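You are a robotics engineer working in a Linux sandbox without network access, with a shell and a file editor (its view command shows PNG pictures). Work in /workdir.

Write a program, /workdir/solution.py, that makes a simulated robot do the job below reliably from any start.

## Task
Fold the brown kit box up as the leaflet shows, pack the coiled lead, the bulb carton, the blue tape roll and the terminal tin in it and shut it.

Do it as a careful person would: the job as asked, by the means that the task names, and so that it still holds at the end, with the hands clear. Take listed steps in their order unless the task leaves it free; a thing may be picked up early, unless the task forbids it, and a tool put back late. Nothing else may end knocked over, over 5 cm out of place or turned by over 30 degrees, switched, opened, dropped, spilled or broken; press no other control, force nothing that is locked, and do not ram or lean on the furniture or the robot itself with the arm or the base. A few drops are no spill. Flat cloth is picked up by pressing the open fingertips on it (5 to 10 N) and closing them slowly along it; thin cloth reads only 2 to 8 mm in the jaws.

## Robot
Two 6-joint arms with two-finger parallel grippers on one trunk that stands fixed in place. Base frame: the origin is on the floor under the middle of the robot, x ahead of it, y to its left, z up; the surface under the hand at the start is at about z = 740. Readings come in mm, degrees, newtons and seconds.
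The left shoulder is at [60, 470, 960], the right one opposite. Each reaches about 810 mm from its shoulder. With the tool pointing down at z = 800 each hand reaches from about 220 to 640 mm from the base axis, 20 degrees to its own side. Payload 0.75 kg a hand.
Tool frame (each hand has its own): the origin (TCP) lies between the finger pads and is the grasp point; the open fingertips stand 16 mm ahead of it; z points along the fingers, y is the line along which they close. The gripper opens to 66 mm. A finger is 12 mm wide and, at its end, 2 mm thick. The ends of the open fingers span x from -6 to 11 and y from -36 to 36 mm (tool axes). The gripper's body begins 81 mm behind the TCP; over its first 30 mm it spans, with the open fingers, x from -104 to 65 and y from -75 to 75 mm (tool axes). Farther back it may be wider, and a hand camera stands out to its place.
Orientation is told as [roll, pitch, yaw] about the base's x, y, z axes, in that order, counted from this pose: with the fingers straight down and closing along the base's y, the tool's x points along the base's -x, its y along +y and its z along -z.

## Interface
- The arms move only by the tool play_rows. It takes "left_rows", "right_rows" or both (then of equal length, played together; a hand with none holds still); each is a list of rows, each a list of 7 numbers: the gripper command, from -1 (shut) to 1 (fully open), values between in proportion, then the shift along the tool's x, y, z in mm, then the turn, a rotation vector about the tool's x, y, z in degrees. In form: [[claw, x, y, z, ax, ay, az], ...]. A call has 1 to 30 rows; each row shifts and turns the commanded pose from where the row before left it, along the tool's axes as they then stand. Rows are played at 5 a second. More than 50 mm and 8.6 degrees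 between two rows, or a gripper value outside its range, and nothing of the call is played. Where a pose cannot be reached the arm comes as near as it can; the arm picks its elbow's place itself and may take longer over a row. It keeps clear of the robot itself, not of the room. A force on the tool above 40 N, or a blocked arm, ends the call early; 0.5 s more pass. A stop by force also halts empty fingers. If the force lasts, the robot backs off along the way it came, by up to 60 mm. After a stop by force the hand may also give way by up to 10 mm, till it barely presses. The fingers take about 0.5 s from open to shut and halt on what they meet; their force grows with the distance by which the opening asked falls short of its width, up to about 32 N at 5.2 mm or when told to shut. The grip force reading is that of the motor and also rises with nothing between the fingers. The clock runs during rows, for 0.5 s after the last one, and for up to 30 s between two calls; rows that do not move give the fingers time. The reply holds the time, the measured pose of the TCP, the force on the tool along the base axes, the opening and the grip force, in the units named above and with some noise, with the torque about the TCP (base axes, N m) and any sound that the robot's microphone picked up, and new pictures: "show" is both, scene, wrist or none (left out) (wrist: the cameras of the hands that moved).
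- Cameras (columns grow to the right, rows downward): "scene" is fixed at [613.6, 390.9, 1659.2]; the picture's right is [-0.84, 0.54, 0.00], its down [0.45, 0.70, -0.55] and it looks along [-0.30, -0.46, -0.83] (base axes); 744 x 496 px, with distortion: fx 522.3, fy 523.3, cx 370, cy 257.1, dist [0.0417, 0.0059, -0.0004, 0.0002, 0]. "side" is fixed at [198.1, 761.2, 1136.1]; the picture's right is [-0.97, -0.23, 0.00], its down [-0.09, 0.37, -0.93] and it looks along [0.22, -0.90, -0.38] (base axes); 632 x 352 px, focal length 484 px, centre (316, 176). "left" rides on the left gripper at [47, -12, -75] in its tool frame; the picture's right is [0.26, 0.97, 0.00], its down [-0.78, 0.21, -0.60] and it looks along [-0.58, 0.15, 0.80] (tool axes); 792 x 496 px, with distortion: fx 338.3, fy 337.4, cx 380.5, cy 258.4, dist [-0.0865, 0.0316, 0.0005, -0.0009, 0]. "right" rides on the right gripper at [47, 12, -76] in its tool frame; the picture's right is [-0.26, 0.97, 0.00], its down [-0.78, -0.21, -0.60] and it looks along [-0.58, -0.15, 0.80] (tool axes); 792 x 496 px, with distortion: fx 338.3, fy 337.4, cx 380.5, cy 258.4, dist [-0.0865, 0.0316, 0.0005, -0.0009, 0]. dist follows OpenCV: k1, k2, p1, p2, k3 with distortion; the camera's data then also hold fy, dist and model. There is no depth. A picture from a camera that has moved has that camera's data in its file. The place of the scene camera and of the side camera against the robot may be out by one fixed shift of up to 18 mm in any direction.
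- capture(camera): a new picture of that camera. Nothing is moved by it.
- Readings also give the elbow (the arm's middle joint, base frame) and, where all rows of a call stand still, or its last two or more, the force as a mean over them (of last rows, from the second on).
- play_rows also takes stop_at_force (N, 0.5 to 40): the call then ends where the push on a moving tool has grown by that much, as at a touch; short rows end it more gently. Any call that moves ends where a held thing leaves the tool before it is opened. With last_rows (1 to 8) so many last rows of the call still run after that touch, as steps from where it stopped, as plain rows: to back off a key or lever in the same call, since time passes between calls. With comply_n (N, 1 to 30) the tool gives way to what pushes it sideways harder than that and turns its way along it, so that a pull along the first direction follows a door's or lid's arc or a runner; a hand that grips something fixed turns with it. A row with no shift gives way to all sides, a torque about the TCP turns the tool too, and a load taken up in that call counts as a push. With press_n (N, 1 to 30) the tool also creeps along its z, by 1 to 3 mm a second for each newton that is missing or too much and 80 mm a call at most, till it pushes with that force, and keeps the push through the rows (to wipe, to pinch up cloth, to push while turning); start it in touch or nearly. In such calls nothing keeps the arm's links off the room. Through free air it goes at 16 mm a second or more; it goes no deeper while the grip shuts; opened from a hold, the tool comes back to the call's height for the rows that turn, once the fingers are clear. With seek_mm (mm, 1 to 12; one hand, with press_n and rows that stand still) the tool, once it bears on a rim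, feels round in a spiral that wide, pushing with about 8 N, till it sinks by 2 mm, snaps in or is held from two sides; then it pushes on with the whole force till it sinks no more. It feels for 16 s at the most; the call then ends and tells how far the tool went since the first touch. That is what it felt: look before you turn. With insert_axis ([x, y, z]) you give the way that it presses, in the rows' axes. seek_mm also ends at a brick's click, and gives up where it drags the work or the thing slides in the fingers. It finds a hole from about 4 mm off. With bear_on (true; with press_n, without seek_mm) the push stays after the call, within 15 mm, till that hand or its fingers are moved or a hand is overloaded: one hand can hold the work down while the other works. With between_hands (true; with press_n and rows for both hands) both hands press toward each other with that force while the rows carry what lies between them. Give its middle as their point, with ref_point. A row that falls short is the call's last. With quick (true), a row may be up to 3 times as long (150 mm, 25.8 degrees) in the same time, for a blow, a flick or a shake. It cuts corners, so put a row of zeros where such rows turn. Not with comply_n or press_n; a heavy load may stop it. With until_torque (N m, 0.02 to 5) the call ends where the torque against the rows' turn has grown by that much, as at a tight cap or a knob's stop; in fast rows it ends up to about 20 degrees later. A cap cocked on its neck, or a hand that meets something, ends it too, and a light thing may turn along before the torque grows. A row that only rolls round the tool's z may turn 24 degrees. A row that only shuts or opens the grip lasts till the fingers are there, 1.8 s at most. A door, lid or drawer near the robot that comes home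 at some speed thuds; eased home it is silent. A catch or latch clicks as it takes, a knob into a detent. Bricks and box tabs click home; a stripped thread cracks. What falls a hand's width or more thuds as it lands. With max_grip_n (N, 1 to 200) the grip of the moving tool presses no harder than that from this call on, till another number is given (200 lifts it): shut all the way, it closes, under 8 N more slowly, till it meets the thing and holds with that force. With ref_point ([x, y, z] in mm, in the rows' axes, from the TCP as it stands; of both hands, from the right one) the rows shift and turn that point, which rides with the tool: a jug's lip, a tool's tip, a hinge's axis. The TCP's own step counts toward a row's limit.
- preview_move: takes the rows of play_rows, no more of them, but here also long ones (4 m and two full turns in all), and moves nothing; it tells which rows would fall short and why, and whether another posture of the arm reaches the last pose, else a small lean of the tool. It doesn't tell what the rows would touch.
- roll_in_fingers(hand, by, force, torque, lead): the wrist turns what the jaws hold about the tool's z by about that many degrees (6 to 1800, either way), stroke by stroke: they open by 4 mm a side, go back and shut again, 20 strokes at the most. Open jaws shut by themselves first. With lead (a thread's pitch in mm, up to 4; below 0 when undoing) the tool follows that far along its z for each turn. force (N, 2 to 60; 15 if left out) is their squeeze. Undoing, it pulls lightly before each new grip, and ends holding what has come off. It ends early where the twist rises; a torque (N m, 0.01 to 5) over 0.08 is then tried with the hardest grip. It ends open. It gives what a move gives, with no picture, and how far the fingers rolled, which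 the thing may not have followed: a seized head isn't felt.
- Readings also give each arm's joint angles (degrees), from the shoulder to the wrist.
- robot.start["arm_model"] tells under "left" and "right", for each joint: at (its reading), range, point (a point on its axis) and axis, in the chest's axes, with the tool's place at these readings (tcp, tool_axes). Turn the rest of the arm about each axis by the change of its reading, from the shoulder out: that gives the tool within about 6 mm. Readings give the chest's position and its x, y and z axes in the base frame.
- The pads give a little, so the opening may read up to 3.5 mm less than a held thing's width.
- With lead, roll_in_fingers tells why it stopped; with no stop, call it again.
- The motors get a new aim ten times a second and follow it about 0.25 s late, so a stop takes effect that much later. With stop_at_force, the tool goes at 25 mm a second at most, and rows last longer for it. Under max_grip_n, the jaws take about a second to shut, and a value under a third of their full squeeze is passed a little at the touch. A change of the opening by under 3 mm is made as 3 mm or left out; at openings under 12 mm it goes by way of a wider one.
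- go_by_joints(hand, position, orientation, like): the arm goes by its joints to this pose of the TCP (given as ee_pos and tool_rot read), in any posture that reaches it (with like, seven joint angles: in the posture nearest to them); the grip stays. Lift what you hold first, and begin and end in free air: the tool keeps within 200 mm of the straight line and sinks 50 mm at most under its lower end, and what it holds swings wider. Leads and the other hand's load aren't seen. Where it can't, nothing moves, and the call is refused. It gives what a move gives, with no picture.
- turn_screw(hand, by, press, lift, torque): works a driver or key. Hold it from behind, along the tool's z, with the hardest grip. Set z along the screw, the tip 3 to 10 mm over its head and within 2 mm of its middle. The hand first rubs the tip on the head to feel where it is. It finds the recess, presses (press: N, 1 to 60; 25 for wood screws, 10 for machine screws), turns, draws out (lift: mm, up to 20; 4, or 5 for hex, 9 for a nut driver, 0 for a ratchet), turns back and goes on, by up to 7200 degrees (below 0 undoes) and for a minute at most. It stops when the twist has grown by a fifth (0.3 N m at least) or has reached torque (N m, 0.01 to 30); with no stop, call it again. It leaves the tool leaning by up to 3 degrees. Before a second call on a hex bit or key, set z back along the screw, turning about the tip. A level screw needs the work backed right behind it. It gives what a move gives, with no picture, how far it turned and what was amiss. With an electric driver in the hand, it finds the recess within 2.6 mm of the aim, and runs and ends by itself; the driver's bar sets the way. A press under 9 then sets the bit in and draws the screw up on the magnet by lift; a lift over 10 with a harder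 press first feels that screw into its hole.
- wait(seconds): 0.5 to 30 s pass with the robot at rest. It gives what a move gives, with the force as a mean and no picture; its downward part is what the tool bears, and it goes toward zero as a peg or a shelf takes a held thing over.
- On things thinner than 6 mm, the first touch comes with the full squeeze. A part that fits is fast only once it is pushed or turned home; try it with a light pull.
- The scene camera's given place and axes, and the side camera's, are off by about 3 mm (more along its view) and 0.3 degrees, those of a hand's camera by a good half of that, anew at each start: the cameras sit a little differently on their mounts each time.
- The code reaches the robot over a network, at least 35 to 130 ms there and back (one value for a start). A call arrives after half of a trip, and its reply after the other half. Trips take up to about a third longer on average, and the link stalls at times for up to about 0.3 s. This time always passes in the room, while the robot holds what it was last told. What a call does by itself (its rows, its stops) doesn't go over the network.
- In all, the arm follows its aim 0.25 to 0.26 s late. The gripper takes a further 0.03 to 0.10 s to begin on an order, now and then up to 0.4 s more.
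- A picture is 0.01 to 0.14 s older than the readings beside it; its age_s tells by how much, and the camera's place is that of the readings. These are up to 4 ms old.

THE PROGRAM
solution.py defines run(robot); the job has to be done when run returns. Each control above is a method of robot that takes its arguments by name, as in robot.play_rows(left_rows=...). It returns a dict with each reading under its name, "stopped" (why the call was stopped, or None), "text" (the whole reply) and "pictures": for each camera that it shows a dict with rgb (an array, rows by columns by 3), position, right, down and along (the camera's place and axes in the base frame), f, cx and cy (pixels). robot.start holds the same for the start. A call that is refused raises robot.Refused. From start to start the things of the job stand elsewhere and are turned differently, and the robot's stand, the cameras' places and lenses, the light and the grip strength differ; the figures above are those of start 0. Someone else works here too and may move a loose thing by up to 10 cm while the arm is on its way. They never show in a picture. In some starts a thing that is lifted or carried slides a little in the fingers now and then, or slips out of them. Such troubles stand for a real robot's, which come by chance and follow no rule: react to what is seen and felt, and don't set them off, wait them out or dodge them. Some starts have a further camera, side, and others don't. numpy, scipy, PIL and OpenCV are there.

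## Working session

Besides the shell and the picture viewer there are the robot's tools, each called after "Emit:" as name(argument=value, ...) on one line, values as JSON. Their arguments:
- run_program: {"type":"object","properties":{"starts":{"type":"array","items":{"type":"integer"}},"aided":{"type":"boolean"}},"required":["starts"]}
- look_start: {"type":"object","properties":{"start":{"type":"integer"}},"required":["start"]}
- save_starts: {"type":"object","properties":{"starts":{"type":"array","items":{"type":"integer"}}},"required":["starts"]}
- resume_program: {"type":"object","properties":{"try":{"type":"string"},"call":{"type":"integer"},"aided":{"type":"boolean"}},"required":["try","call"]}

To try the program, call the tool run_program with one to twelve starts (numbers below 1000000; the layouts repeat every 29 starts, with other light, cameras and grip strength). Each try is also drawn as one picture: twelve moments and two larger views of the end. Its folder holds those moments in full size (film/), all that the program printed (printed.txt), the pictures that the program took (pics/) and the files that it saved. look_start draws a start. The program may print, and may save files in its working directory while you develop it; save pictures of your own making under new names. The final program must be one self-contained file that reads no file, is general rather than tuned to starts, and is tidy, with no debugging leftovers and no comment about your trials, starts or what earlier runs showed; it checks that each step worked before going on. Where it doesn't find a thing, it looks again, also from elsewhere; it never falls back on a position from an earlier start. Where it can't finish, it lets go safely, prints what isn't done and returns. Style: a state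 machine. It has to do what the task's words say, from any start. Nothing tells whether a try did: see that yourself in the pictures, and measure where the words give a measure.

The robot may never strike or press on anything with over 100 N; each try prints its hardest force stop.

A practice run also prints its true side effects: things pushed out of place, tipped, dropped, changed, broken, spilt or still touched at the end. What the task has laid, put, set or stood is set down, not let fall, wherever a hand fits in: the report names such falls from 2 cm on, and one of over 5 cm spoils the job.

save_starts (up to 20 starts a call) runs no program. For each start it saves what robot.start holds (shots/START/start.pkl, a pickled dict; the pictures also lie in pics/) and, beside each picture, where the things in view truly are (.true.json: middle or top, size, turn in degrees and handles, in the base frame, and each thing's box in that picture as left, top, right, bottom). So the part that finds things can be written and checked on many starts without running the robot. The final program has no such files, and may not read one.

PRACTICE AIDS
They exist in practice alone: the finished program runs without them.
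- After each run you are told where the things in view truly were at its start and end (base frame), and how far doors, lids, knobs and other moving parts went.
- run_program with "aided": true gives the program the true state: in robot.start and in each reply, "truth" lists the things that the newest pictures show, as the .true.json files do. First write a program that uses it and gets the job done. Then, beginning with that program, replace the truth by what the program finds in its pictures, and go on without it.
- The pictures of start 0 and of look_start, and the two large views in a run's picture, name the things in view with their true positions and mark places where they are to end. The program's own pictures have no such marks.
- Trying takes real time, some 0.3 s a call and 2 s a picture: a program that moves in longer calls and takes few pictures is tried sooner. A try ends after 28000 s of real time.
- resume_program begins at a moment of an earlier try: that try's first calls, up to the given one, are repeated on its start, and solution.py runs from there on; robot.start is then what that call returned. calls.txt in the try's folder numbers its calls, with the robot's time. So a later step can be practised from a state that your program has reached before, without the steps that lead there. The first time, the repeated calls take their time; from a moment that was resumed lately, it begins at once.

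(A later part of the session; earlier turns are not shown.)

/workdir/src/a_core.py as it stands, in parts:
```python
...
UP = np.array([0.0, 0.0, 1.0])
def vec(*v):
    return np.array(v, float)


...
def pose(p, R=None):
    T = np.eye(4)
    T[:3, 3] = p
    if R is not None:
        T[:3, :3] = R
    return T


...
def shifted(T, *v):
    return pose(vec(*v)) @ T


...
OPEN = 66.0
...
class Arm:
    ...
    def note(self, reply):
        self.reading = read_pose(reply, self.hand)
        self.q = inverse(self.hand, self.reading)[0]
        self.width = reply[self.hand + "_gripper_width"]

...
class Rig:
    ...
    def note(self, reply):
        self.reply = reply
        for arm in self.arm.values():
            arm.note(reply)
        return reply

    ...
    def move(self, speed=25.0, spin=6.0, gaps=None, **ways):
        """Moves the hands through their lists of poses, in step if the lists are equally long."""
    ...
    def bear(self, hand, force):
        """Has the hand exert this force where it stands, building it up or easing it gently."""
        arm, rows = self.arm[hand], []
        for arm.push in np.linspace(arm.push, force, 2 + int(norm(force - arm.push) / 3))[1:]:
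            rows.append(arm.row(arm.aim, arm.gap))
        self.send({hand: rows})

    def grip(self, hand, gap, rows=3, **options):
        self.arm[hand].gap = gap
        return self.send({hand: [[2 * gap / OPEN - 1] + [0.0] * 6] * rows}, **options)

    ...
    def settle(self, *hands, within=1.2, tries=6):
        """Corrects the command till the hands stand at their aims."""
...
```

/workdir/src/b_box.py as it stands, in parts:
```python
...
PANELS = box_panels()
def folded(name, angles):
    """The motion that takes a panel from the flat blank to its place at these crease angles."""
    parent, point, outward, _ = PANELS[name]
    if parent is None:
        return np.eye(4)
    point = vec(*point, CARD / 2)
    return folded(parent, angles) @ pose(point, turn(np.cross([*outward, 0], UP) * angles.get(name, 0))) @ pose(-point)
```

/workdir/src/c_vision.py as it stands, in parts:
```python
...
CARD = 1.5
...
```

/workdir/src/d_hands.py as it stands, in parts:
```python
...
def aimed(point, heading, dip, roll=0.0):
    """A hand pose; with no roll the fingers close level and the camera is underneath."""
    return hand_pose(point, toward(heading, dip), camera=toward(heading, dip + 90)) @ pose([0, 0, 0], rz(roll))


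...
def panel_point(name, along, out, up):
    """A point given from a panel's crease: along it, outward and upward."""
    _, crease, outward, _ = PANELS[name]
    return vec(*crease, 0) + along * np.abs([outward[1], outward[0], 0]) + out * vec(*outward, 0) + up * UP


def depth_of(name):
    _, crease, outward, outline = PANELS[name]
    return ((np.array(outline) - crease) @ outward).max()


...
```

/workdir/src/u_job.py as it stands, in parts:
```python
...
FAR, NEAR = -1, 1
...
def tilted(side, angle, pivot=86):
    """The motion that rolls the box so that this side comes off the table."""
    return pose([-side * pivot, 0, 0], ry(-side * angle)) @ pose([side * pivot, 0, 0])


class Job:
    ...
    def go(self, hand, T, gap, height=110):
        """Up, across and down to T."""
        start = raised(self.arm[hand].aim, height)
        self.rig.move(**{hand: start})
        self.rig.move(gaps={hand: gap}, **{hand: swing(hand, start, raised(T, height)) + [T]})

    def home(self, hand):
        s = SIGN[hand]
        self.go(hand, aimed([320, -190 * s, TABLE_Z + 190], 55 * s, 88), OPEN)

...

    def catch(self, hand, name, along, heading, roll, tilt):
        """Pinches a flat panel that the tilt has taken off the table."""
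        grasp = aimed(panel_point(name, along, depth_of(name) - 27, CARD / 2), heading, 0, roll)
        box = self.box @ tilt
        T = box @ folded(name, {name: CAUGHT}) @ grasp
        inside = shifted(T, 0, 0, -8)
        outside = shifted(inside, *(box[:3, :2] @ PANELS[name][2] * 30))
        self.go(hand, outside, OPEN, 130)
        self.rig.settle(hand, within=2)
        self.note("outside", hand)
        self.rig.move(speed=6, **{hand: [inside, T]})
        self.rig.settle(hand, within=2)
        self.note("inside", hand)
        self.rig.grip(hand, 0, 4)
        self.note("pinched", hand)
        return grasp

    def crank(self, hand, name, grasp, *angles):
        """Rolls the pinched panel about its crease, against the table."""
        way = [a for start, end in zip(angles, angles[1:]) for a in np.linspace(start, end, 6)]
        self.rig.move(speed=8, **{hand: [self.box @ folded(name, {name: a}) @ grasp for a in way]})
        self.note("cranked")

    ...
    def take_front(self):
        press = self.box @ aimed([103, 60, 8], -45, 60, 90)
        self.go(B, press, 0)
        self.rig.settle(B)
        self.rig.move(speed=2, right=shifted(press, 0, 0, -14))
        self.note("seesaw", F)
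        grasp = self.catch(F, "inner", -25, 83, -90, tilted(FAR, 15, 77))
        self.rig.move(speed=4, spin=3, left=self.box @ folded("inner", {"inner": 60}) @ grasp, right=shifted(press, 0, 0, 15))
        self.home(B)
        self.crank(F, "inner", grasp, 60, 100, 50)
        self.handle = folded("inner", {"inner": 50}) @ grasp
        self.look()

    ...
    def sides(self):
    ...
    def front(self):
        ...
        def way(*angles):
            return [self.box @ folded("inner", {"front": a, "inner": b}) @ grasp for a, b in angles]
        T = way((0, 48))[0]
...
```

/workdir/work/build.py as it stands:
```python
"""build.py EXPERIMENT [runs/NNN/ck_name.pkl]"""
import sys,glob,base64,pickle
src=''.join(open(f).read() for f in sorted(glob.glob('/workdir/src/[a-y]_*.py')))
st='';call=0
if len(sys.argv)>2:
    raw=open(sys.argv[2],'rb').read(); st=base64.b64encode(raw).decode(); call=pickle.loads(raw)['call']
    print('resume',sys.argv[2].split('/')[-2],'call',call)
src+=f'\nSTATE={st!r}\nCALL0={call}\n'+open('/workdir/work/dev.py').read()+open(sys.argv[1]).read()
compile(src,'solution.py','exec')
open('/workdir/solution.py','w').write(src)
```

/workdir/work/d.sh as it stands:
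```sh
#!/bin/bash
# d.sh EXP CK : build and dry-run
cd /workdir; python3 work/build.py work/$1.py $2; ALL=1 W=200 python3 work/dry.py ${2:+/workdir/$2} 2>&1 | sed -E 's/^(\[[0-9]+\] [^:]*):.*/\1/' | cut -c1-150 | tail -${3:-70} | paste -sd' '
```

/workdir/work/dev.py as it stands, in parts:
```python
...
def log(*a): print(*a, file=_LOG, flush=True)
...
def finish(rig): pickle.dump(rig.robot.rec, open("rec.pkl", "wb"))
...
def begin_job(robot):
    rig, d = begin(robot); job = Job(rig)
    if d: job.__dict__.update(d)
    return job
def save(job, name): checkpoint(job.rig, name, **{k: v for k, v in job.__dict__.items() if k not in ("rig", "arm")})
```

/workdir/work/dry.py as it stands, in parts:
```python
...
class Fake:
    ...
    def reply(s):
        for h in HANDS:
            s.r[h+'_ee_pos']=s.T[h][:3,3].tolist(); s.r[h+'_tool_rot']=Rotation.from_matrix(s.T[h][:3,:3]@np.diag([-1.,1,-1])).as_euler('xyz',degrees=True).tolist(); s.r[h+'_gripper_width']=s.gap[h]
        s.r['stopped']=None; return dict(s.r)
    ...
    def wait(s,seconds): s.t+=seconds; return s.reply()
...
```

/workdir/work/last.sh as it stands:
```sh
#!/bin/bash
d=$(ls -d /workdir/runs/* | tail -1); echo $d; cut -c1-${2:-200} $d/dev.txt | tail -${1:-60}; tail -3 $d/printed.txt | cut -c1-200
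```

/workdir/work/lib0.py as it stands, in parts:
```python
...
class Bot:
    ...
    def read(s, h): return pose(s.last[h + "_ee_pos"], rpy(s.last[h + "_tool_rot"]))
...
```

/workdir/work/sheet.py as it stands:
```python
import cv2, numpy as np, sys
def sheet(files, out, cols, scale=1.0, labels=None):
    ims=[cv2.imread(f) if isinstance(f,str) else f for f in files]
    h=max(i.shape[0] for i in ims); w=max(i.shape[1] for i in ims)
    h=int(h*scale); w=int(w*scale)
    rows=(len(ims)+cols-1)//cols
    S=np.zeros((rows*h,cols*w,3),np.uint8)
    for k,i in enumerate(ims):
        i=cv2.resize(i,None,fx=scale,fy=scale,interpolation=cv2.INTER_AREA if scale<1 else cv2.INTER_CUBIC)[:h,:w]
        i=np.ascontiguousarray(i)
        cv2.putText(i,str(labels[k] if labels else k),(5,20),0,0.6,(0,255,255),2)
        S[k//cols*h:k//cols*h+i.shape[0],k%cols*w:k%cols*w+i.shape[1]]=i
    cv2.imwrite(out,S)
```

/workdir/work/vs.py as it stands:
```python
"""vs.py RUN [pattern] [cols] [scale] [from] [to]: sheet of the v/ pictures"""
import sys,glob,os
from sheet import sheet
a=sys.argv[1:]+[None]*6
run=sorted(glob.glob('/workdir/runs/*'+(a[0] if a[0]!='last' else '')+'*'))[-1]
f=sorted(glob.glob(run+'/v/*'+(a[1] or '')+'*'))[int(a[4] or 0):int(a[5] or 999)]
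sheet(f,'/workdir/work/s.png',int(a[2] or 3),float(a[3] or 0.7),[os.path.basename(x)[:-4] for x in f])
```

Emit:
resume_program(try="030_start5", call=266, aided=true)

```text
start 5: the program ran to its end; ended at 550 s after 28 calls; force stops 0; side effects: none; picture: runs/031_start5/film.png
truly, at the start (base frame, mm): brown kit box middle [413.0, 9.0, 741.0], turned 179.0 degrees; coiled lead middle [277.0, 240.0, 750.0], turned 178.0 degrees; brown kit box inside top [413.0, 8.0, 742.0], turned 179.0 degrees; bulb carton middle [526.0, 295.0, 754.0], turned -119.0 degrees; blue tape roll middle [604.0, 184.0, 749.0], turned 116.0 degrees; terminal tin middle [328.0, -432.0, 750.0], turned 172.0 degrees; brown kit box right back ear middle [299.0, -101.0, 741.0], turned to 0.0 degrees (shut 90.0, open 0.0); brown kit box back wall middle [411.0, -103.0, 741.0], turned to -0.0 degrees (shut 90.0, open 0.0); brown kit box inner wall middle [416.0, 179.0, 741.0], turned to -0.0 degrees (shut 90.0, open 0.0); brown kit box right side middle [300.0, 11.0, 741.0], turned to -0.0 degrees (shut 90.0, open 0.0); brown kit box right lid wing middle [306.0, -212.0, 741.0], turned to 0.0 degrees (shut 90.0, open 0.0); brown kit box wall top middle [415.0, 150.0, 741.0], turned to -0.0 degrees (shut 90.0, open 0.0); brown kit box lid middle [409.0, -210.0, 741.0], turned to 0.0 degrees (shut 90.0, open 0.0); brown kit box front wall middle [415.0, 121.0, 741.0], turned to -0.0 degrees (shut 90.0, open 0.0); brown kit box left front ear middle [527.0, 119.0, 741.0], turned to -0.0 degrees (shut 90.0, open 0.0); brown kit box left back ear middle [524.0, -104.0, 741.0], turned to 0.0 degrees (shut 90.0, open 0.0)
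truly, at the end (base frame, mm): brown kit box middle [383.0, -1.0, 741.0], turned -180.0 degrees; coiled lead middle [277.0, 240.0, 750.0], turned 178.0 degrees; brown kit box inside top [383.0, -3.0, 743.0], turned -180.0 degrees; bulb carton middle [526.0, 295.0, 754.0], turned -119.0 degrees; blue tape roll middle [604.0, 184.0, 749.0], turned 116.0 degrees; terminal tin middle [328.0, -432.0, 750.0], turned 172.0 degrees; brown kit box wall top middle [383.0, 117.0, 786.0], turned to 34.0 degrees (shut 90.0, open 0.0); brown kit box inner wall middle [383.0, 93.0, 798.0], turned to 72.0 degrees (shut 90.0, open 0.0); brown kit box right back ear middle [324.0, -89.0, 768.0], turned to 79.8 degrees (shut 90.0, open 0.0); brown kit box right front ear middle [325.0, 83.0, 768.0], turned to 86.3 degrees (shut 90.0, open 0.0); brown kit box front wall middle [383.0, 101.0, 762.0], turned to 51.9 degrees (shut 90.0, open 0.0); brown kit box right lid wing middle [280.0, -224.0, 741.0], turned to 0.1 degrees (shut 90.0, open 0.0); brown kit box lid middle [383.0, -221.0, 741.0], turned to 0.0 degrees (shut 90.0, open 0.0); brown kit box back wall middle [383.0, -113.0, 741.0], turned to -0.0 degrees (shut 90.0, open 0.0); brown kit box left front ear middle [441.0, 84.0, 768.0], turned to 86.2 degrees (shut 90.0, open 0.0); brown kit box left back ear middle [442.0, -89.0, 768.0], turned to 79.3 degrees (shut 90.0, open 0.0)
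truly, parts that move: brown kit box right back ear turns from 90 (shut) to 0 (open) degrees: 0 at the start, 0 to 79.8 on the way, 79.8 at the end; brown kit box back wall turns from 90 (shut) to 0 (open) degrees: -0 at the start, -1.2 to 0.1 on the way, -0 at the end; brown kit box inner wall turns from 90 (shut) to 0 (open) degrees: -0 at the start, -0 to 123.8 on the way, 72 at the end; brown kit box right side turns from 90 (shut) to 0 (open) degrees: -0 at the start, -0 to 88.2 on the way, 88.2 at the end; brown kit box right lid wing turns from 90 (shut) to 0 (open) degrees: 0 at the start, 0 to 0.1 on the way, 0.1 at the end; brown kit box wall top turns from 90 (shut) to 0 (open) degrees: -0 at the start, -0.1 to 60.5 on the way, 34 at the end; brown kit box lid turns from 90 (shut) to 0 (open) degrees: 0 at the start, 0 to 0.1 on the way, 0 at the end; brown kit box front wall turns from 90 (shut) to 0 (open) degrees: -0 at the start, -0 to 90.6 on the way, 51.9 at the end
```

```bash
cd /workdir; work/last.sh 200 | cut -c1-150; cd work; python3 vs.py last "" 4 0.45
```

```text
/workdir/runs/031_start5
[270] loose: box [386.0, 5.0, 741.0] 180.0 tilt 0 | LS=88 RS=88 LFE=90 RFE=90 LBE=79 RBE=80 FW=90 WT=51 IW=116
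       L at [-38.5 -84.8  29.8] miss [-6.5 -1.8  5.8] w 13.0 R at [  48.2 -100.4   69.3] miss [-1.8 -0.4  1.3] w 0.0
[271] light: box [386.0, 4.0, 741.0] 180.0 tilt 0 | LS=88 RS=88 LFE=90 RFE=90 LBE=79 RBE=80 FW=90 WT=54 IW=123
       L at [-38.5 -85.1  29.7] miss [-6.5 -2.1  5.7] w 8.0 R at [  48.1 -100.6   69.2] miss [-1.9 -0.6  1.2] w 0.0
5.2
[274] press 0: box [386.0, 4.0, 741.0] 180.0 tilt 0 | LS=88 RS=88 LFE=90 RFE=90 LBE=79 RBE=80 FW=90 WT=55 IW=122
       L at [-38.5 -85.3  29.6] miss [-6.5 -2.3  5.6] w 8.0 R at [  48.8 -100.1   60.4] miss [-1.2 -0.1  2.4] w 0.0
[-3.1, -4.4, 4.0] 3.9
[276] press 8: box [386.0, 4.0, 742.0] 179.0 tilt 1 | LS=88 RS=88 LFE=90 RFE=90 LBE=79 RBE=80 FW=90 WT=58 IW=121
       L at [-38.7 -85.8  29.6] miss [-6.7 -2.8  5.6] w 7.5 R at [  48.9 -101.4   59.8] miss [-1.1 -1.4  1.8] w 0.0
[-3.1, -4.3, 14.8] 3.8
[278] press 14: box [386.0, 4.0, 742.0] 179.0 tilt 1 | LS=88 RS=88 LFE=90 RFE=90 LBE=79 RBE=80 FW=90 WT=58 IW=121
       L at [-38.8 -86.   29.4] miss [-6.8 -3.   5.4] w 6.5 R at [  48.9 -101.5   59.4] miss [-1.1 -1.5  1.4] w 0.0
[-1.3, -0.8, 18.7] 20.3
[280] press 20: box [386.0, 4.0, 742.0] 179.0 tilt 1 | LS=88 RS=88 LFE=90 RFE=90 LBE=79 RBE=80 FW=90 WT=59 IW=121
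       L at [-38.8 -86.   29.4] miss [-6.8 -3.   5.4] w 6.8 R at [  48.9 -101.4   59.2] miss [-1.1 -1.4  1.2] w 0.0
[-0.3, 0.7, 25.8] 20.6
[282] press 25: box [386.0, 4.0, 742.0] 179.0 tilt 0 | LS=88 RS=88 LFE=90 RFE=90 LBE=79 RBE=80 FW=90 WT=60 IW=120
       L at [-38.8 -85.9  29.3] miss [-6.8 -2.9  5.3] w 6.8 R at [  49.  -101.3   59.1] miss [-1.  -1.3  1.1] w 0.0
[0.2, 0.7, 32.2] 20.4
[284] tight: box [386.0, 4.0, 742.0] 179.0 tilt 0 | LS=88 RS=88 LFE=90? RFE=90 LBE=79 RBE=80 FW=90 WT=60 IW=119
       L at [-38.8 -85.9  29.3] miss [-6.8 -2.9  5.3] w 6.8 R at [  48.7 -100.9   58.8] miss [-1.3 -0.9  0.8] w 0.0
[294] free: box [383.0, -1.0, 741.0] -180.0 tilt 0 | LS=88? RS=88? LFE=90? RFE=86 LBE=79 RBE=80 FW=52 WT=34 IW=72
       L at [  63.2 -191.9  191.6] miss [-1.8 -2.9  1.6] w 65.8 R at [ 67.1 190.8 192.9] miss [ 2.1 -0.2  2.9] w 66.0
CHECKPOINT rolled 294
```

View /workdir/work/s.png

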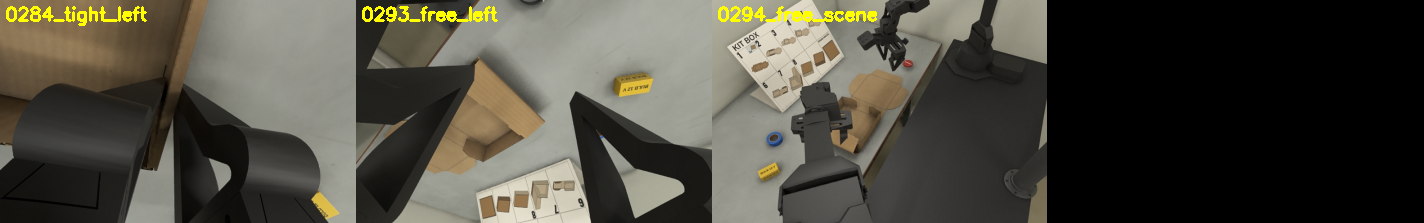

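```bash
cd /workdir; ls runs/031_start5/v; cat runs/031_start5/calls.txt | tail -30 | cut -c1-200; python3 - <<'E'
import pickle
rec=pickle.load(open('runs/031_start5/rec.pkl','rb'))
for n,k,kw,r in rec:
    if n in (280,282,284):
        print(n,k,r.get('text')[:600])
        for t in r.get('truth',[]):
            if 'wall' in t['name'] or t['name']=='brown kit box': print({a:b for a,b in t.items() if a not in('box','boxes')})
E
```

```text
0284_tight_left.png
0293_free_left.png
0294_free_scene.png
265 499.8 s capture
266 500.0 s capture
267 501.2 s play_rows
268 507.9 s play_rows
269 511.3 s play_rows
270 513.3 s play_rows
271 515.5 s play_rows
272 516.8 s play_rows
273 517.6 s play_rows
274 519.2 s wait
275 520.4 s play_rows
276 522.1 s wait
277 523.3 s play_rows
278 524.9 s wait
279 526.3 s play_rows
280 528.0 s wait
281 529.0 s play_rows
282 530.6 s wait
283 532.4 s play_rows
284 532.5 s capture
285 535.2 s play_rows
286 536.4 s play_rows
287 538.0 s play_rows
288 538.9 s play_rows
289 543.7 s play_rows
290 545.3 s play_rows
291 546.7 s play_rows
292 549.6 s play_rows
293 549.7 s capture
294 549.9 s capture
280 wait time_s: 528.0
left_ee_pos: [431.1, 85.9, 784.4]
left_tool_rot: [-0.3, 10.9, -1.5]
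left_contact_force: [0.6, 0.0, -0.1]
left_mean force: [1.01, -0.56, 0.16]
left_moment: [0.13, 0.06, 0.0]
left_gripper_width: 6.8
left_finger_force: 20.6
left_joint angles: [43.2, 54.8, 0.0, 55.5, 7.7, 77.8, 39.6]
left_elbow: [264.0, 279.1, 1083.8]
right_ee_pos: [341.1, 87.7, 814.4]
right_tool_rot: [-1.0, -73.0, 91.0]
right_contact_force: [-0.3, 0.7, 25.8]
right_mean force: [-0.43, 0.37, 25.8]
right_moment: [0.17, 0.21, 0.06]
right_gripper_width: 0.0
right_finger_force: 21.1
right_joint angles: [52.5, 50.8, 0.0, 8
{'name': 'brown kit box', 'centre': [386.0, 4.0, 742.0], 'size': [172.0, 171.0, 2.0], 'yaw': 179.0, 'tilt': 1, 'foot_top_z': [740.0, 744.0]}
{'name': 'brown kit box wall top', 'centre': [387.0, 87.0, 795.0], 'moves': 'turns', 'axis': [1.0, -0.01, 0.0], 'pivot': [387.0, 89.0, 794.0], 'now': 58.6, 'shut_open': [90.0, 0.0]}
{'name': 'brown kit box inner wall', 'centre': [387.0, 84.0, 771.0], 'handles': [[387.0, 84.0, 753.0]], 'moves': 'turns', 'axis': [1.0, -0.01, 0.0], 'pivot': [387.0, 84.0, 797.0], 'now': 121.0, 'shut_open': [90.0, 0.0]}
{'name': 'brown kit box front wall', 'centre': [387.0, 89.0, 768.0], 'moves': 'turns', 'axis': [1.0, -0.01, 0.0], 'pivot': [387.0, 89.0, 741.0], 'now': 90.5, 'shut_open': [90.0, 0.0]}
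{'name': 'brown kit box back wall', 'centre': [385.0, -108.0, 743.0], 'moves': 'turns', 'axis': [-1.0, 0.01, 0.0], 'pivot': [385.0, -82.0, 743.0], 'now': -0.8, 'shut_open': [90.0, 0.0]}
282 wait time_s: 530.6
left_ee_pos: [431.1, 85.8, 784.3]
left_tool_rot: [-0.3, 10.8, -1.4]
left_contact_force: [0.1, -1.0, -0.2]
left_mean force: [1.0, -0.66, -0.09]
left_moment: [0.11, 0.08, -0.02]
left_gripper_width: 6.8
left_finger_force: 20.4
left_joint angles: [43.2, 54.8, 0.0, 55.5, 7.6, 77.8, 39.6]
left_elbow: [264.0, 279.1, 1083.8]
right_ee_pos: [341.0, 87.6, 814.3]
right_tool_rot: [-2.2, -72.6, 92.4]
right_contact_force: [0.2, 0.7, 32.2]
right_mean force: [0.3, 1.56, 31.64]
right_moment: [0.23, 0.27, 0.02]
right_gripper_width: 0.0
right_finger_force: 20.9
right_joint angles: [52.5, 50.7, 0.0, 
{'name': 'brown kit box', 'centre': [386.0, 4.0, 742.0], 'size': [172.0, 171.0, 2.0], 'yaw': 179.0, 'tilt': 0, 'foot_top_z': [740.0, 743.0]}
{'name': 'brown kit box wall top', 'centre': [387.0, 87.0, 795.0], 'moves': 'turns', 'axis': [1.0, -0.01, 0.0], 'pivot': [387.0, 89.0, 794.0], 'now': 59.5, 'shut_open': [90.0, 0.0]}
{'name': 'brown kit box inner wall', 'centre': [386.0, 84.0, 771.0], 'handles': [[387.0, 84.0, 753.0]], 'moves': 'turns', 'axis': [1.0, -0.01, 0.0], 'pivot': [386.0, 84.0, 797.0], 'now': 120.1, 'shut_open': [90.0, 0.0]}
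{'name': 'brown kit box front wall', 'centre': [387.0, 89.0, 768.0], 'moves': 'turns', 'axis': [1.0, -0.01, 0.0], 'pivot': [387.0, 89.0, 741.0], 'now': 90.4, 'shut_open': [90.0, 0.0]}
{'name': 'brown kit box back wall', 'centre': [385.0, -108.0, 742.0], 'moves': 'turns', 'axis': [-1.0, 0.01, 0.0], 'pivot': [385.0, -82.0, 742.0], 'now': -0.5, 'shut_open': [90.0, 0.0]}
284 capture taken
{'name': 'brown kit box', 'centre': [386.0, 4.0, 742.0], 'size': [172.0, 171.0, 2.0], 'yaw': 179.0, 'tilt': 0, 'foot_top_z': [740.0, 743.0]}
{'name': 'brown kit box wall top', 'centre': [387.0, 87.0, 795.0], 'moves': 'turns', 'axis': [1.0, -0.01, 0.0], 'pivot': [387.0, 89.0, 794.0], 'now': 60.4, 'shut_open': [90.0, 0.0]}
{'name': 'brown kit box inner wall', 'centre': [386.0, 84.0, 771.0], 'handles': [[386.0, 84.0, 753.0]], 'moves': 'turns', 'axis': [1.0, -0.01, 0.0], 'pivot': [386.0, 84.0, 797.0], 'now': 119.3, 'shut_open': [90.0, 0.0]}
{'name': 'brown kit box front wall', 'centre': [387.0, 89.0, 768.0], 'moves': 'turns', 'axis': [1.0, -0.01, 0.0], 'pivot': [387.0, 89.0, 741.0], 'now': 90.4, 'shut_open': [90.0, 0.0]}
{'name': 'brown kit box back wall', 'centre': [385.0, -108.0, 742.0], 'moves': 'turns', 'axis': [-1.0, 0.01, 0.0], 'pivot': [385.0, -82.0, 742.0], 'now': -0.5, 'shut_open': [90.0, 0.0]}
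```

```bash
cd /workdir; cut -c1-170 runs/030_start5/dev.txt | tail -30; python3 - <<'E'
import pickle,glob
for run in ['025','029','030','031']:
    rec=pickle.load(open(glob.glob(f'runs/{run}_*/rec.pkl')[0],'rb'))
    last=None
    for n,k,kw,r in rec:
        t={x['name']:x for x in r.get('truth',[])}
        try: v=tuple(t['brown kit box '+a]['now'] for a in ('front wall','wall top','inner wall'))
        except KeyError: continue
        if last is None or max(abs(a-b) for a,b in zip(v,last))>1.5: print(run,n,r.get('time_s'),v); last=v
E
```

```text
       L at [-38.1 -85.5  30.1] miss [-6.1 -2.5  6.1] w 6.5 R at [-1.7 23.5  3.5] miss [-1.7 -2.5  2. ] w 0.0
[266] over: box [385.0, 3.0, 742.0] 179.0 tilt 1 | LS=88 RS=88 LFE=90 RFE=90 LBE=79 RBE=80 FW=90 WT=58 IW=122
       L at [-38.5 -85.7  30.1] miss [-6.5 -2.7  6.1] w 6.5 R at [  50.7 -100.1   57. ] miss [ 0.7 -2.1  4. ] w 0.0
CHECKPOINT over 266
[268] press 8: box [385.0, 4.0, 743.0] 179.0 tilt 1 | LS=88 RS=88 LFE=90 RFE=90 LBE=79 RBE=80 FW=90 WT=58 IW=121
       L at [-38.7 -85.9  29.8] miss [-6.7 -2.9  5.8] w 6.5 R at [  50.3 -100.9   56.8] miss [ 0.3 -2.9  3.8] w 0.0
[-1.7, -2.7, 15.2] 23.0 time_s: 503.2
left_ee_pos: [431.0, 85.8, 784.8]
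left_tool_rot: [-0.3, 10.9, -1.7]
left_contact_force
[269] press 14: box [385.0, 4.0, 742.0] 179.0 tilt 1 | LS=88 RS=88 LFE=90 RFE=90 LBE=79 RBE=80 FW=90 WT=58 IW=121
       L at [-38.7 -85.6  29.7] miss [-6.7 -2.6  5.7] w 6.5 R at [  50.4 -100.4   56.6] miss [ 0.4 -2.4  3.6] w 0.0
[-2.1, -1.3, 20.9] 21.8 time_s: 504.7
left_ee_pos: [431.0, 85.5, 784.7]
left_tool_rot: [-0.3, 10.9, -1.6]
left_contact_force
[270] press 20: box [385.0, 4.0, 742.0] 179.0 tilt 1 | LS=88 RS=88 LFE=90 RFE=90 LBE=79 RBE=80 FW=90 WT=59 IW=121
       L at [-38.8 -85.6  29.6] miss [-6.8 -2.6  5.6] w 6.5 R at [  50.3 -100.5   56.5] miss [ 0.3 -2.5  3.5] w 0.0
[-0.7, 0.1, 28.4] 22.4 time_s: 506.1
left_ee_pos: [431.1, 85.5, 784.6]
left_tool_rot: [-0.3, 10.9, -1.6]
left_contact_force
[271] press 25: box [385.0, 4.0, 742.0] 179.0 tilt 0 | LS=88 RS=88 LFE=90 RFE=90 LBE=79 RBE=80 FW=90 WT=61 IW=118
       L at [-38.7 -85.5  29.4] miss [-6.7 -2.5  5.4] w 6.8 R at [  50.6 -100.3   56.4] miss [ 0.6 -2.3  3.4] w 0.0
[-0.9, -1.1, 32.2] 22.5 time_s: 507.5
left_ee_pos: [431.0, 85.4, 784.4]
left_tool_rot: [-0.3, 10.9, -1.6]
left_contact_force
[272] tight: box [385.0, 4.0, 742.0] 179.0 tilt 0 | LS=88 RS=88 LFE=90 RFE=90 LBE=79 RBE=80 FW=90 WT=63 IW=116
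       L at [-38.7 -85.4  29.3] miss [-6.7 -2.4  5.3] w 6.8 R at [  50.6 -100.2   56.3] miss [ 0.6 -2.2  3.3] w 0.0
025 51 86.6 (0.0, 0.1, 0.0)
025 66 110.4 (5.5, 11.6, 12.5)
025 68 113.5 (6.4, 14.3, 37.7)
025 71 122.5 (2.9, 2.9, 43.9)
025 92 160.6 (2.7, 2.6, 45.6)
025 101 170.8 (4.4, 2.0, 43.5)
025 104 178.1 (5.9, 2.4, 41.8)
025 106 181.6 (4.3, 2.4, 42.7)
025 110 189.7 (0.6, 1.2, 37.7)
029 114 196.9 (0.6, 1.2, 37.7)
029 235 455.6 (2.1, 3.2, 42.3)
029 237 461.2 (84.1, -0.2, 23.8)
029 241 467.8 (52.8, -0.1, 33.9)
029 242 469.4 (45.2, -0.1, 33.8)
029 247 480.3 (85.8, 2.9, 44.1)
029 249 482.8 (90.5, 10.8, 78.5)
029 251 484.2 (90.6, 11.3, 104.7)
029 253 486.1 (89.7, 16.3, 113.9)
029 255 487.4 (89.7, 26.5, 117.7)
029 257 489.1 (89.7, 38.4, 118.6)
029 258 491.1 (90.5, 55.4, 123.7)
029 261 493.7 (88.6, 41.9, 109.1)
029 262 495.1 (51.5, 27.4, 71.2)Traceback (most recent call last):
  File "<stdin>", line 3, in <module>
IndexError: list index out of range
```

```bash
cd /workdir; cat > work/e17.py <<'E'
def run(robot):
    job = begin_job(robot); self = job; rig = job.rig
    try:
        rig.move(speed=5, right=shifted(self.arm[B].aim, 0, 0, 15))
        push = self.box @ aimed([35, -78, 16], -90, 52, 180)
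        rig.move(right=[self.box @ aimed([40, -30, 80], -90, 45, 180), self.box @ aimed([35, -55, 25], -90, 52, 180)])
        rig.settle(B, within=1.5)
        rig.move(speed=4, right=push)
        self.note("touch", B)
        R = self.box[:3, :3]
        rig.bear(B, R @ vec(0, -5, -3))
        self.note("push")
        rig.move(speed=1, gaps={F: [18]}, left=shifted(self.arm[F].aim, *(R @ vec(0, 4, 6))))
        self.note("open", B)
        for y, z in ((8, 5), (10, 10), (14, 15), (18, 20)):
            rig.bear(F, R @ vec(0, y - 2, 0))
            rig.bear(B, R @ vec(0, -y, -z))
            rig.note(rig.robot.wait(seconds=1))
            self.note(f"push {y} {z}"); log(rig.reply["right_contact_force"], rig.reply["left_contact_force"], rig.reply["text"][-200:].replace("\n", " "))
        self.note("end", B)
        rig.bear(F, 0 * UP); rig.bear(B, 0 * UP)
        rig.move(right=self.box @ aimed([35, -40, 50], -90, 52, 180))
        self.home(B)
        rig.grip(F, 30)
        self.home(F)
        self.note("free", F)
    except Trouble as e: log("TROUBLE", e)
    finish(job.rig)
E
work/d.sh e17 runs/030_start5/ck_over.pkl
```

```text
resume 030_start5 call 266
   DRY {'r.rail~other.rail': 3.1}    DRY {'r.rail~other.rail': 9.2}    DRY {'r.rail~other.rail': 4.9}    DRY {'r.rail~other.rail': 9.1}    DRY {'r.rail~other.rail': 4.8}    DRY {'r.rail~other.rail': 9.1}    DRY {'r.rail~other.rail': 4.8}    DRY {'r.rail~other.rail': 1.9, 'r.cam~other.cam': 8.4} [276] touch [277] push    DRY {'l.f-1~other.rail': 1.5} [279] open    DRY {'l.f-1~other.rail': -10.4, 'l.rail~other.rail': 6.6, 'l.cam~other.cam': 5.8}    DRY {'r.rail~other.f-1': -5.9} [282] push 8 5 [-5.1, -8.7, 9.3] [0.3, 2.2, 7.8] [206.0, -257.9, 1125.9] right joints allow a turn about the tool's z of: [90.0, -260.0]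 chest position: [-0.3, 0.2,     DRY {'l.f-1~other.rail': -10.5, 'l.cam~other.cam': 7.6}    DRY {'r.rail~other.f-1': -5.3} [285] push 10 10 [-5.1, -8.7, 9.3] [0.3, 2.2, 7.8] [206.0, -257.9, 1125.9] right joints allow a turn about the tool's z of: [90.0, -260.0] chest position: [-0.3, 0.2,     DRY {'l.f+1~other.rail': 3.5, 'l.f-1~other.rail': -13.5, 'l.cam~other.body': 9.3}    DRY {'r.rail~other.f+1': 0.1, 'r.rail~other.f-1': -8.4, 'r.body~other.cam': 9.1} [288] push 14 15 [-5.1, -8.7, 9.3] [0.3, 2.2, 7.8] [206.0, -257.9, 1125.9] right joints allow a turn about the tool's z of: [90.0, -260.0] chest position: [-0.3, 0.2,     DRY {'l.f+1~other.rail': -8.1, 'l.f-1~other.rail': -13.9, 'l.cam~other.body': 4.6}    DRY {'r.rail~other.f+1': -6.1, 'r.rail~other.f-1': -7.1, 'r.body~other.cam': 4.6} [291] push 18 20 [-5.1, -8.7, 9.3] [0.3, 2.2, 7.8] [206.0, -257.9, 1125.9] right joints allow a turn about the tool's z of: [90.0, -260.0] chest position: [-0.3, 0.2,  [292] end    DRY {'l.f+1~other.rail': 9.2, 'l.f-1~other.rail': 5.6}    DRY {'r.rail~other.f-1': 5.0, 'r.rail~other.rail': 5.6, 'r.cam~other.cam': 7.4}    DRY {'r.rail~other.rail': 1.5} [302] free 
```

Emit:
resume_program(try="030_start5", call=266, aided=true)

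```text
start 5: the program ran to its end; ended at 545 s after 31 calls; force stops 0; side effects: none; picture: runs/032_start5/film.png
truly, at the start (base frame, mm): brown kit box middle [413.0, 9.0, 741.0], turned 179.0 degrees; coiled lead middle [277.0, 240.0, 750.0], turned 178.0 degrees; brown kit box inside top [413.0, 8.0, 742.0], turned 179.0 degrees; bulb carton middle [526.0, 295.0, 754.0], turned -119.0 degrees; blue tape roll middle [604.0, 184.0, 749.0], turned 116.0 degrees; terminal tin middle [328.0, -432.0, 750.0], turned 172.0 degrees; brown kit box right back ear middle [299.0, -101.0, 741.0], turned to 0.0 degrees (shut 90.0, open 0.0); brown kit box back wall middle [411.0, -103.0, 741.0], turned to -0.0 degrees (shut 90.0, open 0.0); brown kit box inner wall middle [416.0, 179.0, 741.0], turned to -0.0 degrees (shut 90.0, open 0.0); brown kit box right side middle [300.0, 11.0, 741.0], turned to -0.0 degrees (shut 90.0, open 0.0); brown kit box right lid wing middle [306.0, -212.0, 741.0], turned to 0.0 degrees (shut 90.0, open 0.0); brown kit box wall top middle [415.0, 150.0, 741.0], turned to -0.0 degrees (shut 90.0, open 0.0); brown kit box lid middle [409.0, -210.0, 741.0], turned to 0.0 degrees (shut 90.0, open 0.0); brown kit box front wall middle [415.0, 121.0, 741.0], turned to -0.0 degrees (shut 90.0, open 0.0); brown kit box left front ear middle [527.0, 119.0, 741.0], turned to -0.0 degrees (shut 90.0, open 0.0); brown kit box left back ear middle [524.0, -104.0, 741.0], turned to 0.0 degrees (shut 90.0, open 0.0)
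truly, at the end (base frame, mm): brown kit box middle [370.0, 27.0, 741.0], turned 171.0 degrees; coiled lead middle [277.0, 240.0, 750.0], turned 178.0 degrees; brown kit box inside top [369.0, 25.0, 743.0], turned 171.0 degrees; bulb carton middle [526.0, 295.0, 754.0], turned -119.0 degrees; blue tape roll middle [604.0, 184.0, 749.0], turned 116.0 degrees; terminal tin middle [328.0, -432.0, 750.0], turned 172.0 degrees; brown kit box inner wall middle [384.0, 121.0, 799.0], turned to 71.8 degrees (shut 90.0, open 0.0); brown kit box wall top middle [388.0, 144.0, 786.0], turned to 31.3 degrees (shut 90.0, open 0.0); brown kit box right front ear middle [326.0, 119.0, 768.0], turned to 86.5 degrees (shut 90.0, open 0.0); brown kit box front wall middle [385.0, 128.0, 762.0], turned to 51.8 degrees (shut 90.0, open 0.0); brown kit box lid middle [336.0, -190.0, 741.0], turned to 0.0 degrees (shut 90.0, open 0.0); brown kit box right lid wing middle [234.0, -178.0, 741.0], turned to 0.1 degrees (shut 90.0, open 0.0); brown kit box right back ear middle [298.0, -50.0, 768.0], turned to 81.2 degrees (shut 90.0, open 0.0); brown kit box lid flap middle [320.0, -292.0, 741.0], turned to 0.2 degrees (shut 90.0, open 0.0); brown kit box left front ear middle [440.0, 102.0, 768.0], turned to 86.3 degrees (shut 90.0, open 0.0); brown kit box left back ear middle [415.0, -73.0, 768.0], turned to 71.5 degrees (shut 90.0, open 0.0)
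truly, parts that move: brown kit box right back ear turns from 90 (shut) to 0 (open) degrees: 0 at the start, 0 to 110.6 on the way, 81.2 at the end; brown kit box back wall turns from 90 (shut) to 0 (open) degrees: -0 at the start, -1.2 to 2.3 on the way, -0 at the end; brown kit box inner wall turns from 90 (shut) to 0 (open) degrees: -0 at the start, -0 to 122.5 on the way, 71.8 at the end; brown kit box right side turns from 90 (shut) to 0 (open) degrees: -0 at the start, -0 to 88.5 on the way, 88.5 at the end; brown kit box right lid wing turns from 90 (shut) to 0 (open) degrees: 0 at the start, 0 to 0.1 on the way, 0.1 at the end; brown kit box wall top turns from 90 (shut) to 0 (open) degrees: -0 at the start, -0 to 57.8 on the way, 31.3 at the end; brown kit box lid turns from 90 (shut) to 0 (open) degrees: 0 at the start, -0.2 to 2.4 on the way, 0 at the end; brown kit box front wall turns from 90 (shut) to 0 (open) degrees: -0 at the start, -0 to 90.5 on the way, 51.8 at the end
```

```bash
cd /workdir; work/last.sh 200 | cut -c1-150; cd work; python3 vs.py last "" 4 0.45
```

```text
/workdir/runs/032_start5
[271] touch: box [385.0, 3.0, 742.0] 179.0 tilt 0 | LS=88 RS=88 LBE=79 RBE=111 FW=90 WT=58 IW=122
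       L at [-38.4 -85.1  30.1] miss [-6.4 -2.1  6.1] w 6.5 R at [ 34.8 -79.4  16.6] miss [-0.2 -1.4  0.6] w 0.0
[272] push: box [385.0, 4.0, 741.0] 179.0 tilt 0 | LS=88 RS=88 LBE=79 RBE=110 FW=90 WT=58 IW=122
       L at [-38.6 -85.4  30. ] miss [-6.6 -2.4  6. ] w 6.5 R at [ 35.3 -80.5  16. ] miss [ 0.3 -2.5 -0. ] w 0.0
[274] open: box [371.0, 14.0, 742.0] 170.0 tilt 0 | LS=88 RS=88 LBE=79 RBE=88 FW=90 WT=48 IW=115
       L at [-36.7 -84.5  29.5] miss [-4.7 -5.5 -0.5] w 18.0 R at [ 44.2 -85.2  15.7] miss [ 9.2 -7.2 -0.3] w 0.0
[277] push 8 5: box [352.0, 9.0, 741.0] 161.0 tilt 0 | LS=89 RS=88 LBE=79 RBE=82 FW=90 WT=48 IW=121
       L at [-29.2 -71.7  29.2] miss [ 2.8  7.3 -0.8] w 17.5 R at [ 44.5 -85.7  15.4] miss [ 9.5 -7.7 -0.6] w 0.0
[-1.5, -4.6, 4.2] [2.1, 3.7, 0.2] 5 right_joint angles: [55.4, 50.2, 0.0, 77.2, 49.0, 29.5, 107.4] right_elbow: [212.9, -249.0, 1106.0] chest position
[280] push 10 10: box [347.0, 8.0, 742.0] 159.0 tilt 0 | LS=89 RS=88 LBE=76 RBE=82 FW=90 WT=48 IW=121
       L at [-26.9 -68.7  29.4] miss [ 5.1 10.3 -0.6] w 17.2 R at [ 46.4 -83.5   9. ] miss [11.4 -5.5 -7. ] w 0.0
[-2.0, -7.3, 4.8] [-0.8, 6.1, -0.9] 7 right_joint angles: [55.4, 50.8, 0.0, 77.3, 49.0, 29.6, 107.5] right_elbow: [213.0, -248.0, 1104.0] chest positi
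[283] push 14 15: box [347.0, 6.0, 741.0] 158.0 tilt 0 | LS=89 RS=88 LBE=76 RBE=82 FW=90 WT=48 IW=122
       L at [-27.8 -65.   29.1] miss [ 4.2 14.  -0.9] w 17.0 R at [ 45.1 -81.9   7. ] miss [10.1 -3.9 -9. ] w 0.0
[-0.8, -7.8, 7.9] [3.0, 7.3, -2.4] 7 right_joint angles: [55.2, 50.9, 0.0, 77.4, 49.0, 29.5, 108.0] right_elbow: [214.1, -248.0, 1103.0] chest positio
[286] push 18 20: box [346.0, 5.0, 741.0] 158.0 tilt 0 | LS=89 RS=88 LBE=76 RBE=82 FW=90 WT=49 IW=122
       L at [-27.6 -64.9  29.1] miss [ 4.4 14.1 -0.9] w 16.8 R at [ 44.6 -81.1   6.3] miss [ 9.6 -3.1 -9.7] w 0.0
[-2.5, -15.5, 12.5] [-7.9, 21.9, -2.8] _joint angles: [55.3, 50.9, 0.0, 77.3, 48.1, 29.5, 108.7] right_elbow: [214.1, -248.0, 1103.0] chest position: 
[287] end: box [346.0, 5.0, 741.0] 158.0 tilt 0 | LS=89 RS=88 LBE=76 RBE=82 FW=90 WT=49 IW=122
       L at [-27.6 -64.9  29.1] miss [ 4.4 14.1 -0.9] w 16.8 R at [ 44.6 -81.1   6.3] miss [ 9.6 -3.1 -9.7] w 0.0
[297] free: box [370.0, 27.0, 741.0] 171.0 tilt 0 | LS=89? RS=88? RFE=86 LBE=72 RBE=81 FW=52 WT=31 IW=72
       L at [  60.7 -195.1  192.2] miss [-4.3 -6.1  2.2] w 66.0 R at [ 67.3 192.3 192.3] miss [2.3 1.3 2.3] w 66.0
```

```bash
cd /workdir; python3 - <<'E'
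s=open('src/u_job.py').read()
s=s.replace('''    def catch(self, hand, name, along, heading, roll, tilt):
        """Pinches a flat panel that the tilt has taken off the table."""
        grasp = aimed(panel_point(name, along, depth_of(name) - 27, CARD / 2), heading, 0, roll)
''','''    def catch(self, hand, name, along, heading, roll, tilt, out=None, gap=OPEN):
        """Pinches a flat panel that the tilt has taken off the table."""
        out, reach = (depth_of(name) - 27, 30) if out is None else (out, 62)
        grasp = aimed(panel_point(name, along, out, CARD / 2), heading, 0, roll)
''')
s=s.replace('''        inside = shifted(T, 0, 0, -8)
        outside = shifted(inside, *(box[:3, :2] @ PANELS[name][2] * 30))
        self.go(hand, outside, OPEN, 130)''','''        inside = shifted(T, 0, 0, -8 if gap == OPEN else 0)
        outside = shifted(inside, *(box[:3, :2] @ PANELS[name][2] * reach))
        self.go(hand, outside, gap, 130)''')
s=s.replace('''        grasp = self.catch(F, "inner", -25, 83, -90, tilted(FAR, 15, 77))
        self.rig.move(speed=4, spin=3, left=self.box @ folded("inner", {"inner": 60}) @ grasp, right=shifted(press, 0, 0, 15))
        self.home(B)
        self.crank(F, "inner", grasp, 60, 100, 50)
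        self.handle = folded("inner", {"inner": 50}) @ grasp
''','''        grasp = self.catch(F, "top", -25, 85, -90, tilted(FAR, 15, 77), -1, 40)
        self.rig.move(speed=4, spin=3, left=self.box @ folded("top", {"top": 60}) @ grasp, right=shifted(press, 0, 0, 15))
        self.note("down", F)
        self.home(B)
        self.crank(F, "top", grasp, 60, 100)
        self.crank(F, "top", grasp, 100, 50)
        self.handle = folded("top", {"top": 50}) @ grasp
''')
s=s.replace('''self.box @ folded("inner", {"front": a, "inner": b}) @ grasp''','''self.box @ folded("inner", {"front": a, "top": b}) @ grasp''')
open('src/u_job.py','w').write(s)
E
cat work/e16.py; cat > work/e16.py <<'E'
def run(robot):
    job = begin_job(robot)
    try:
        job.take_front(); save(job, "handle")
        job.sides(); save(job, "raised")
    except Trouble as e: log("TROUBLE", e)
    finish(job.rig)
E
work/d.sh e16 runs/012_start5/ck_ready.pkl
```

```text
def run(robot):
    job = begin_job(robot)
    job.rig.move(left=job.arm[F].aim @ pose([0, 0, -40]))
    job.home(F)
    try:
        job.take_front(); save(job, "handle")
        job.sides(); save(job, "raised")
        job.overfold_sides(); save(job, "sides")
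        job.ears(); save(job, "ears")
    except Trouble as e: log("TROUBLE", e)
    finish(job.rig)
resume 012_start5 call 50
[60] seesaw [69] outside [77] inside [79] pinched [81] down [84] cranked [85] cranked [85] look CHECKPOINT handle 85 [86] look [88] tilted [97] outside [105] inside [107] pinched [108] down [109] cranked [113] look [114] look [116] tilted [120] outside [128] inside [130] pinched [131] down [132] cranked [136] look [141] look CHECKPOINT raised 141 
```

```bash
cd /workdir; cat > work/e16.py <<'E'
def run(robot):
    job = begin_job(robot)
    job.rig.move(left=job.arm[F].aim @ pose([0, 0, -40]))
    job.home(F)
    try:
        job.take_front(); save(job, "handle")
        job.sides(); save(job, "raised")
    except Trouble as e: log("TROUBLE", e)
    finish(job.rig)
E
work/d.sh e16 runs/012_start5/ck_ready.pkl
```

```text
resume 012_start5 call 50
[63] seesaw [72] outside [80] inside [82] pinched [84] down [87] cranked [88] cranked [88] look CHECKPOINT handle 88 [89] look [91] tilted [100] outside [108] inside [110] pinched [111] down [112] cranked [116] look [117] look [119] tilted [123] outside [131] inside [133] pinched [134] down [135] cranked [139] look [144] look CHECKPOINT raised 144 
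```

Emit:
resume_program(try="012_start5", call=50, aided=true)

```text
start 5: the program ran to its end; ended at 200 s after 68 calls; force stops 0; side effects: none; picture: runs/033_start5/film.png
truly, at the start (base frame, mm): brown kit box middle [413.0, 9.0, 741.0], turned 179.0 degrees; coiled lead middle [277.0, 240.0, 750.0], turned 178.0 degrees; brown kit box inside top [413.0, 8.0, 742.0], turned 179.0 degrees; bulb carton middle [526.0, 295.0, 754.0], turned -119.0 degrees; blue tape roll middle [604.0, 184.0, 749.0], turned 116.0 degrees; terminal tin middle [328.0, -432.0, 750.0], turned 172.0 degrees; brown kit box right back ear middle [299.0, -101.0, 741.0], turned to 0.0 degrees (shut 90.0, open 0.0); brown kit box back wall middle [411.0, -103.0, 741.0], turned to -0.0 degrees (shut 90.0, open 0.0); brown kit box inner wall middle [416.0, 179.0, 741.0], turned to -0.0 degrees (shut 90.0, open 0.0); brown kit box right side middle [300.0, 11.0, 741.0], turned to -0.0 degrees (shut 90.0, open 0.0); brown kit box right lid wing middle [306.0, -212.0, 741.0], turned to 0.0 degrees (shut 90.0, open 0.0); brown kit box wall top middle [415.0, 150.0, 741.0], turned to -0.0 degrees (shut 90.0, open 0.0); brown kit box lid middle [409.0, -210.0, 741.0], turned to 0.0 degrees (shut 90.0, open 0.0); brown kit box front wall middle [415.0, 121.0, 741.0], turned to -0.0 degrees (shut 90.0, open 0.0); brown kit box left front ear middle [527.0, 119.0, 741.0], turned to -0.0 degrees (shut 90.0, open 0.0); brown kit box left back ear middle [524.0, -104.0, 741.0], turned to 0.0 degrees (shut 90.0, open 0.0)
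truly, at the end (base frame, mm): brown kit box middle [382.0, -2.0, 741.0], turned 179.0 degrees; coiled lead middle [277.0, 240.0, 750.0], turned 178.0 degrees; brown kit box inside top [382.0, -4.0, 743.0], turned 179.0 degrees; bulb carton middle [526.0, 298.0, 754.0], turned -118.0 degrees; blue tape roll middle [604.0, 184.0, 749.0], turned 116.0 degrees; terminal tin middle [328.0, -432.0, 750.0], turned 172.0 degrees; brown kit box inner wall middle [385.0, 156.0, 766.0], turned to 0.7 degrees (shut 90.0, open 0.0); brown kit box right front ear middle [279.0, 111.0, 760.0], turned to -0.8 degrees (shut 90.0, open 0.0); brown kit box right back ear middle [275.0, -112.0, 760.0], turned to -0.0 degrees (shut 90.0, open 0.0); brown kit box right lid wing middle [275.0, -224.0, 741.0], turned to 0.1 degrees (shut 90.0, open 0.0); brown kit box wall top middle [384.0, 138.0, 744.0], turned to 49.5 degrees (shut 90.0, open 0.0); brown kit box lid middle [378.0, -222.0, 741.0], turned to 0.0 degrees (shut 90.0, open 0.0); brown kit box front wall middle [384.0, 110.0, 741.0], turned to -0.0 degrees (shut 90.0, open 0.0); brown kit box back wall middle [380.0, -114.0, 741.0], turned to -0.0 degrees (shut 90.0, open 0.0); brown kit box lid flap middle [376.0, -325.0, 741.0], turned to -0.1 degrees (shut 90.0, open 0.0); brown kit box left back ear middle [484.0, -116.0, 760.0], turned to 0.0 degrees (shut 90.0, open 0.0)
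truly, parts that move: brown kit box right back ear turns from 90 (shut) to 0 (open) degrees: 0 at the start, 0 to 0 on the way, -0 at the end; brown kit box back wall turns from 90 (shut) to 0 (open) degrees: -0 at the start, -1.4 to 2.9 on the way, -0 at the end; brown kit box inner wall turns from 90 (shut) to 0 (open) degrees: -0 at the start, -0 to 2.9 on the way, 0.7 at the end; brown kit box right side turns from 90 (shut) to 0 (open) degrees: -0 at the start, -5.6 to 69.6 on the way, 46.5 at the end; brown kit box right lid wing turns from 90 (shut) to 0 (open) degrees: 0 at the start, 0 to 0.1 on the way, 0.1 at the end; brown kit box wall top turns from 90 (shut) to 0 (open) degrees: -0 at the start, -0 to 98.2 on the way, 49.5 at the end; brown kit box lid turns from 90 (shut) to 0 (open) degrees: 0 at the start, 0 to 0.2 on the way, 0 at the end; brown kit box front wall turns from 90 (shut) to 0 (open) degrees: -0 at the start, -1 to 6.8 on the way, -0 at the end
```

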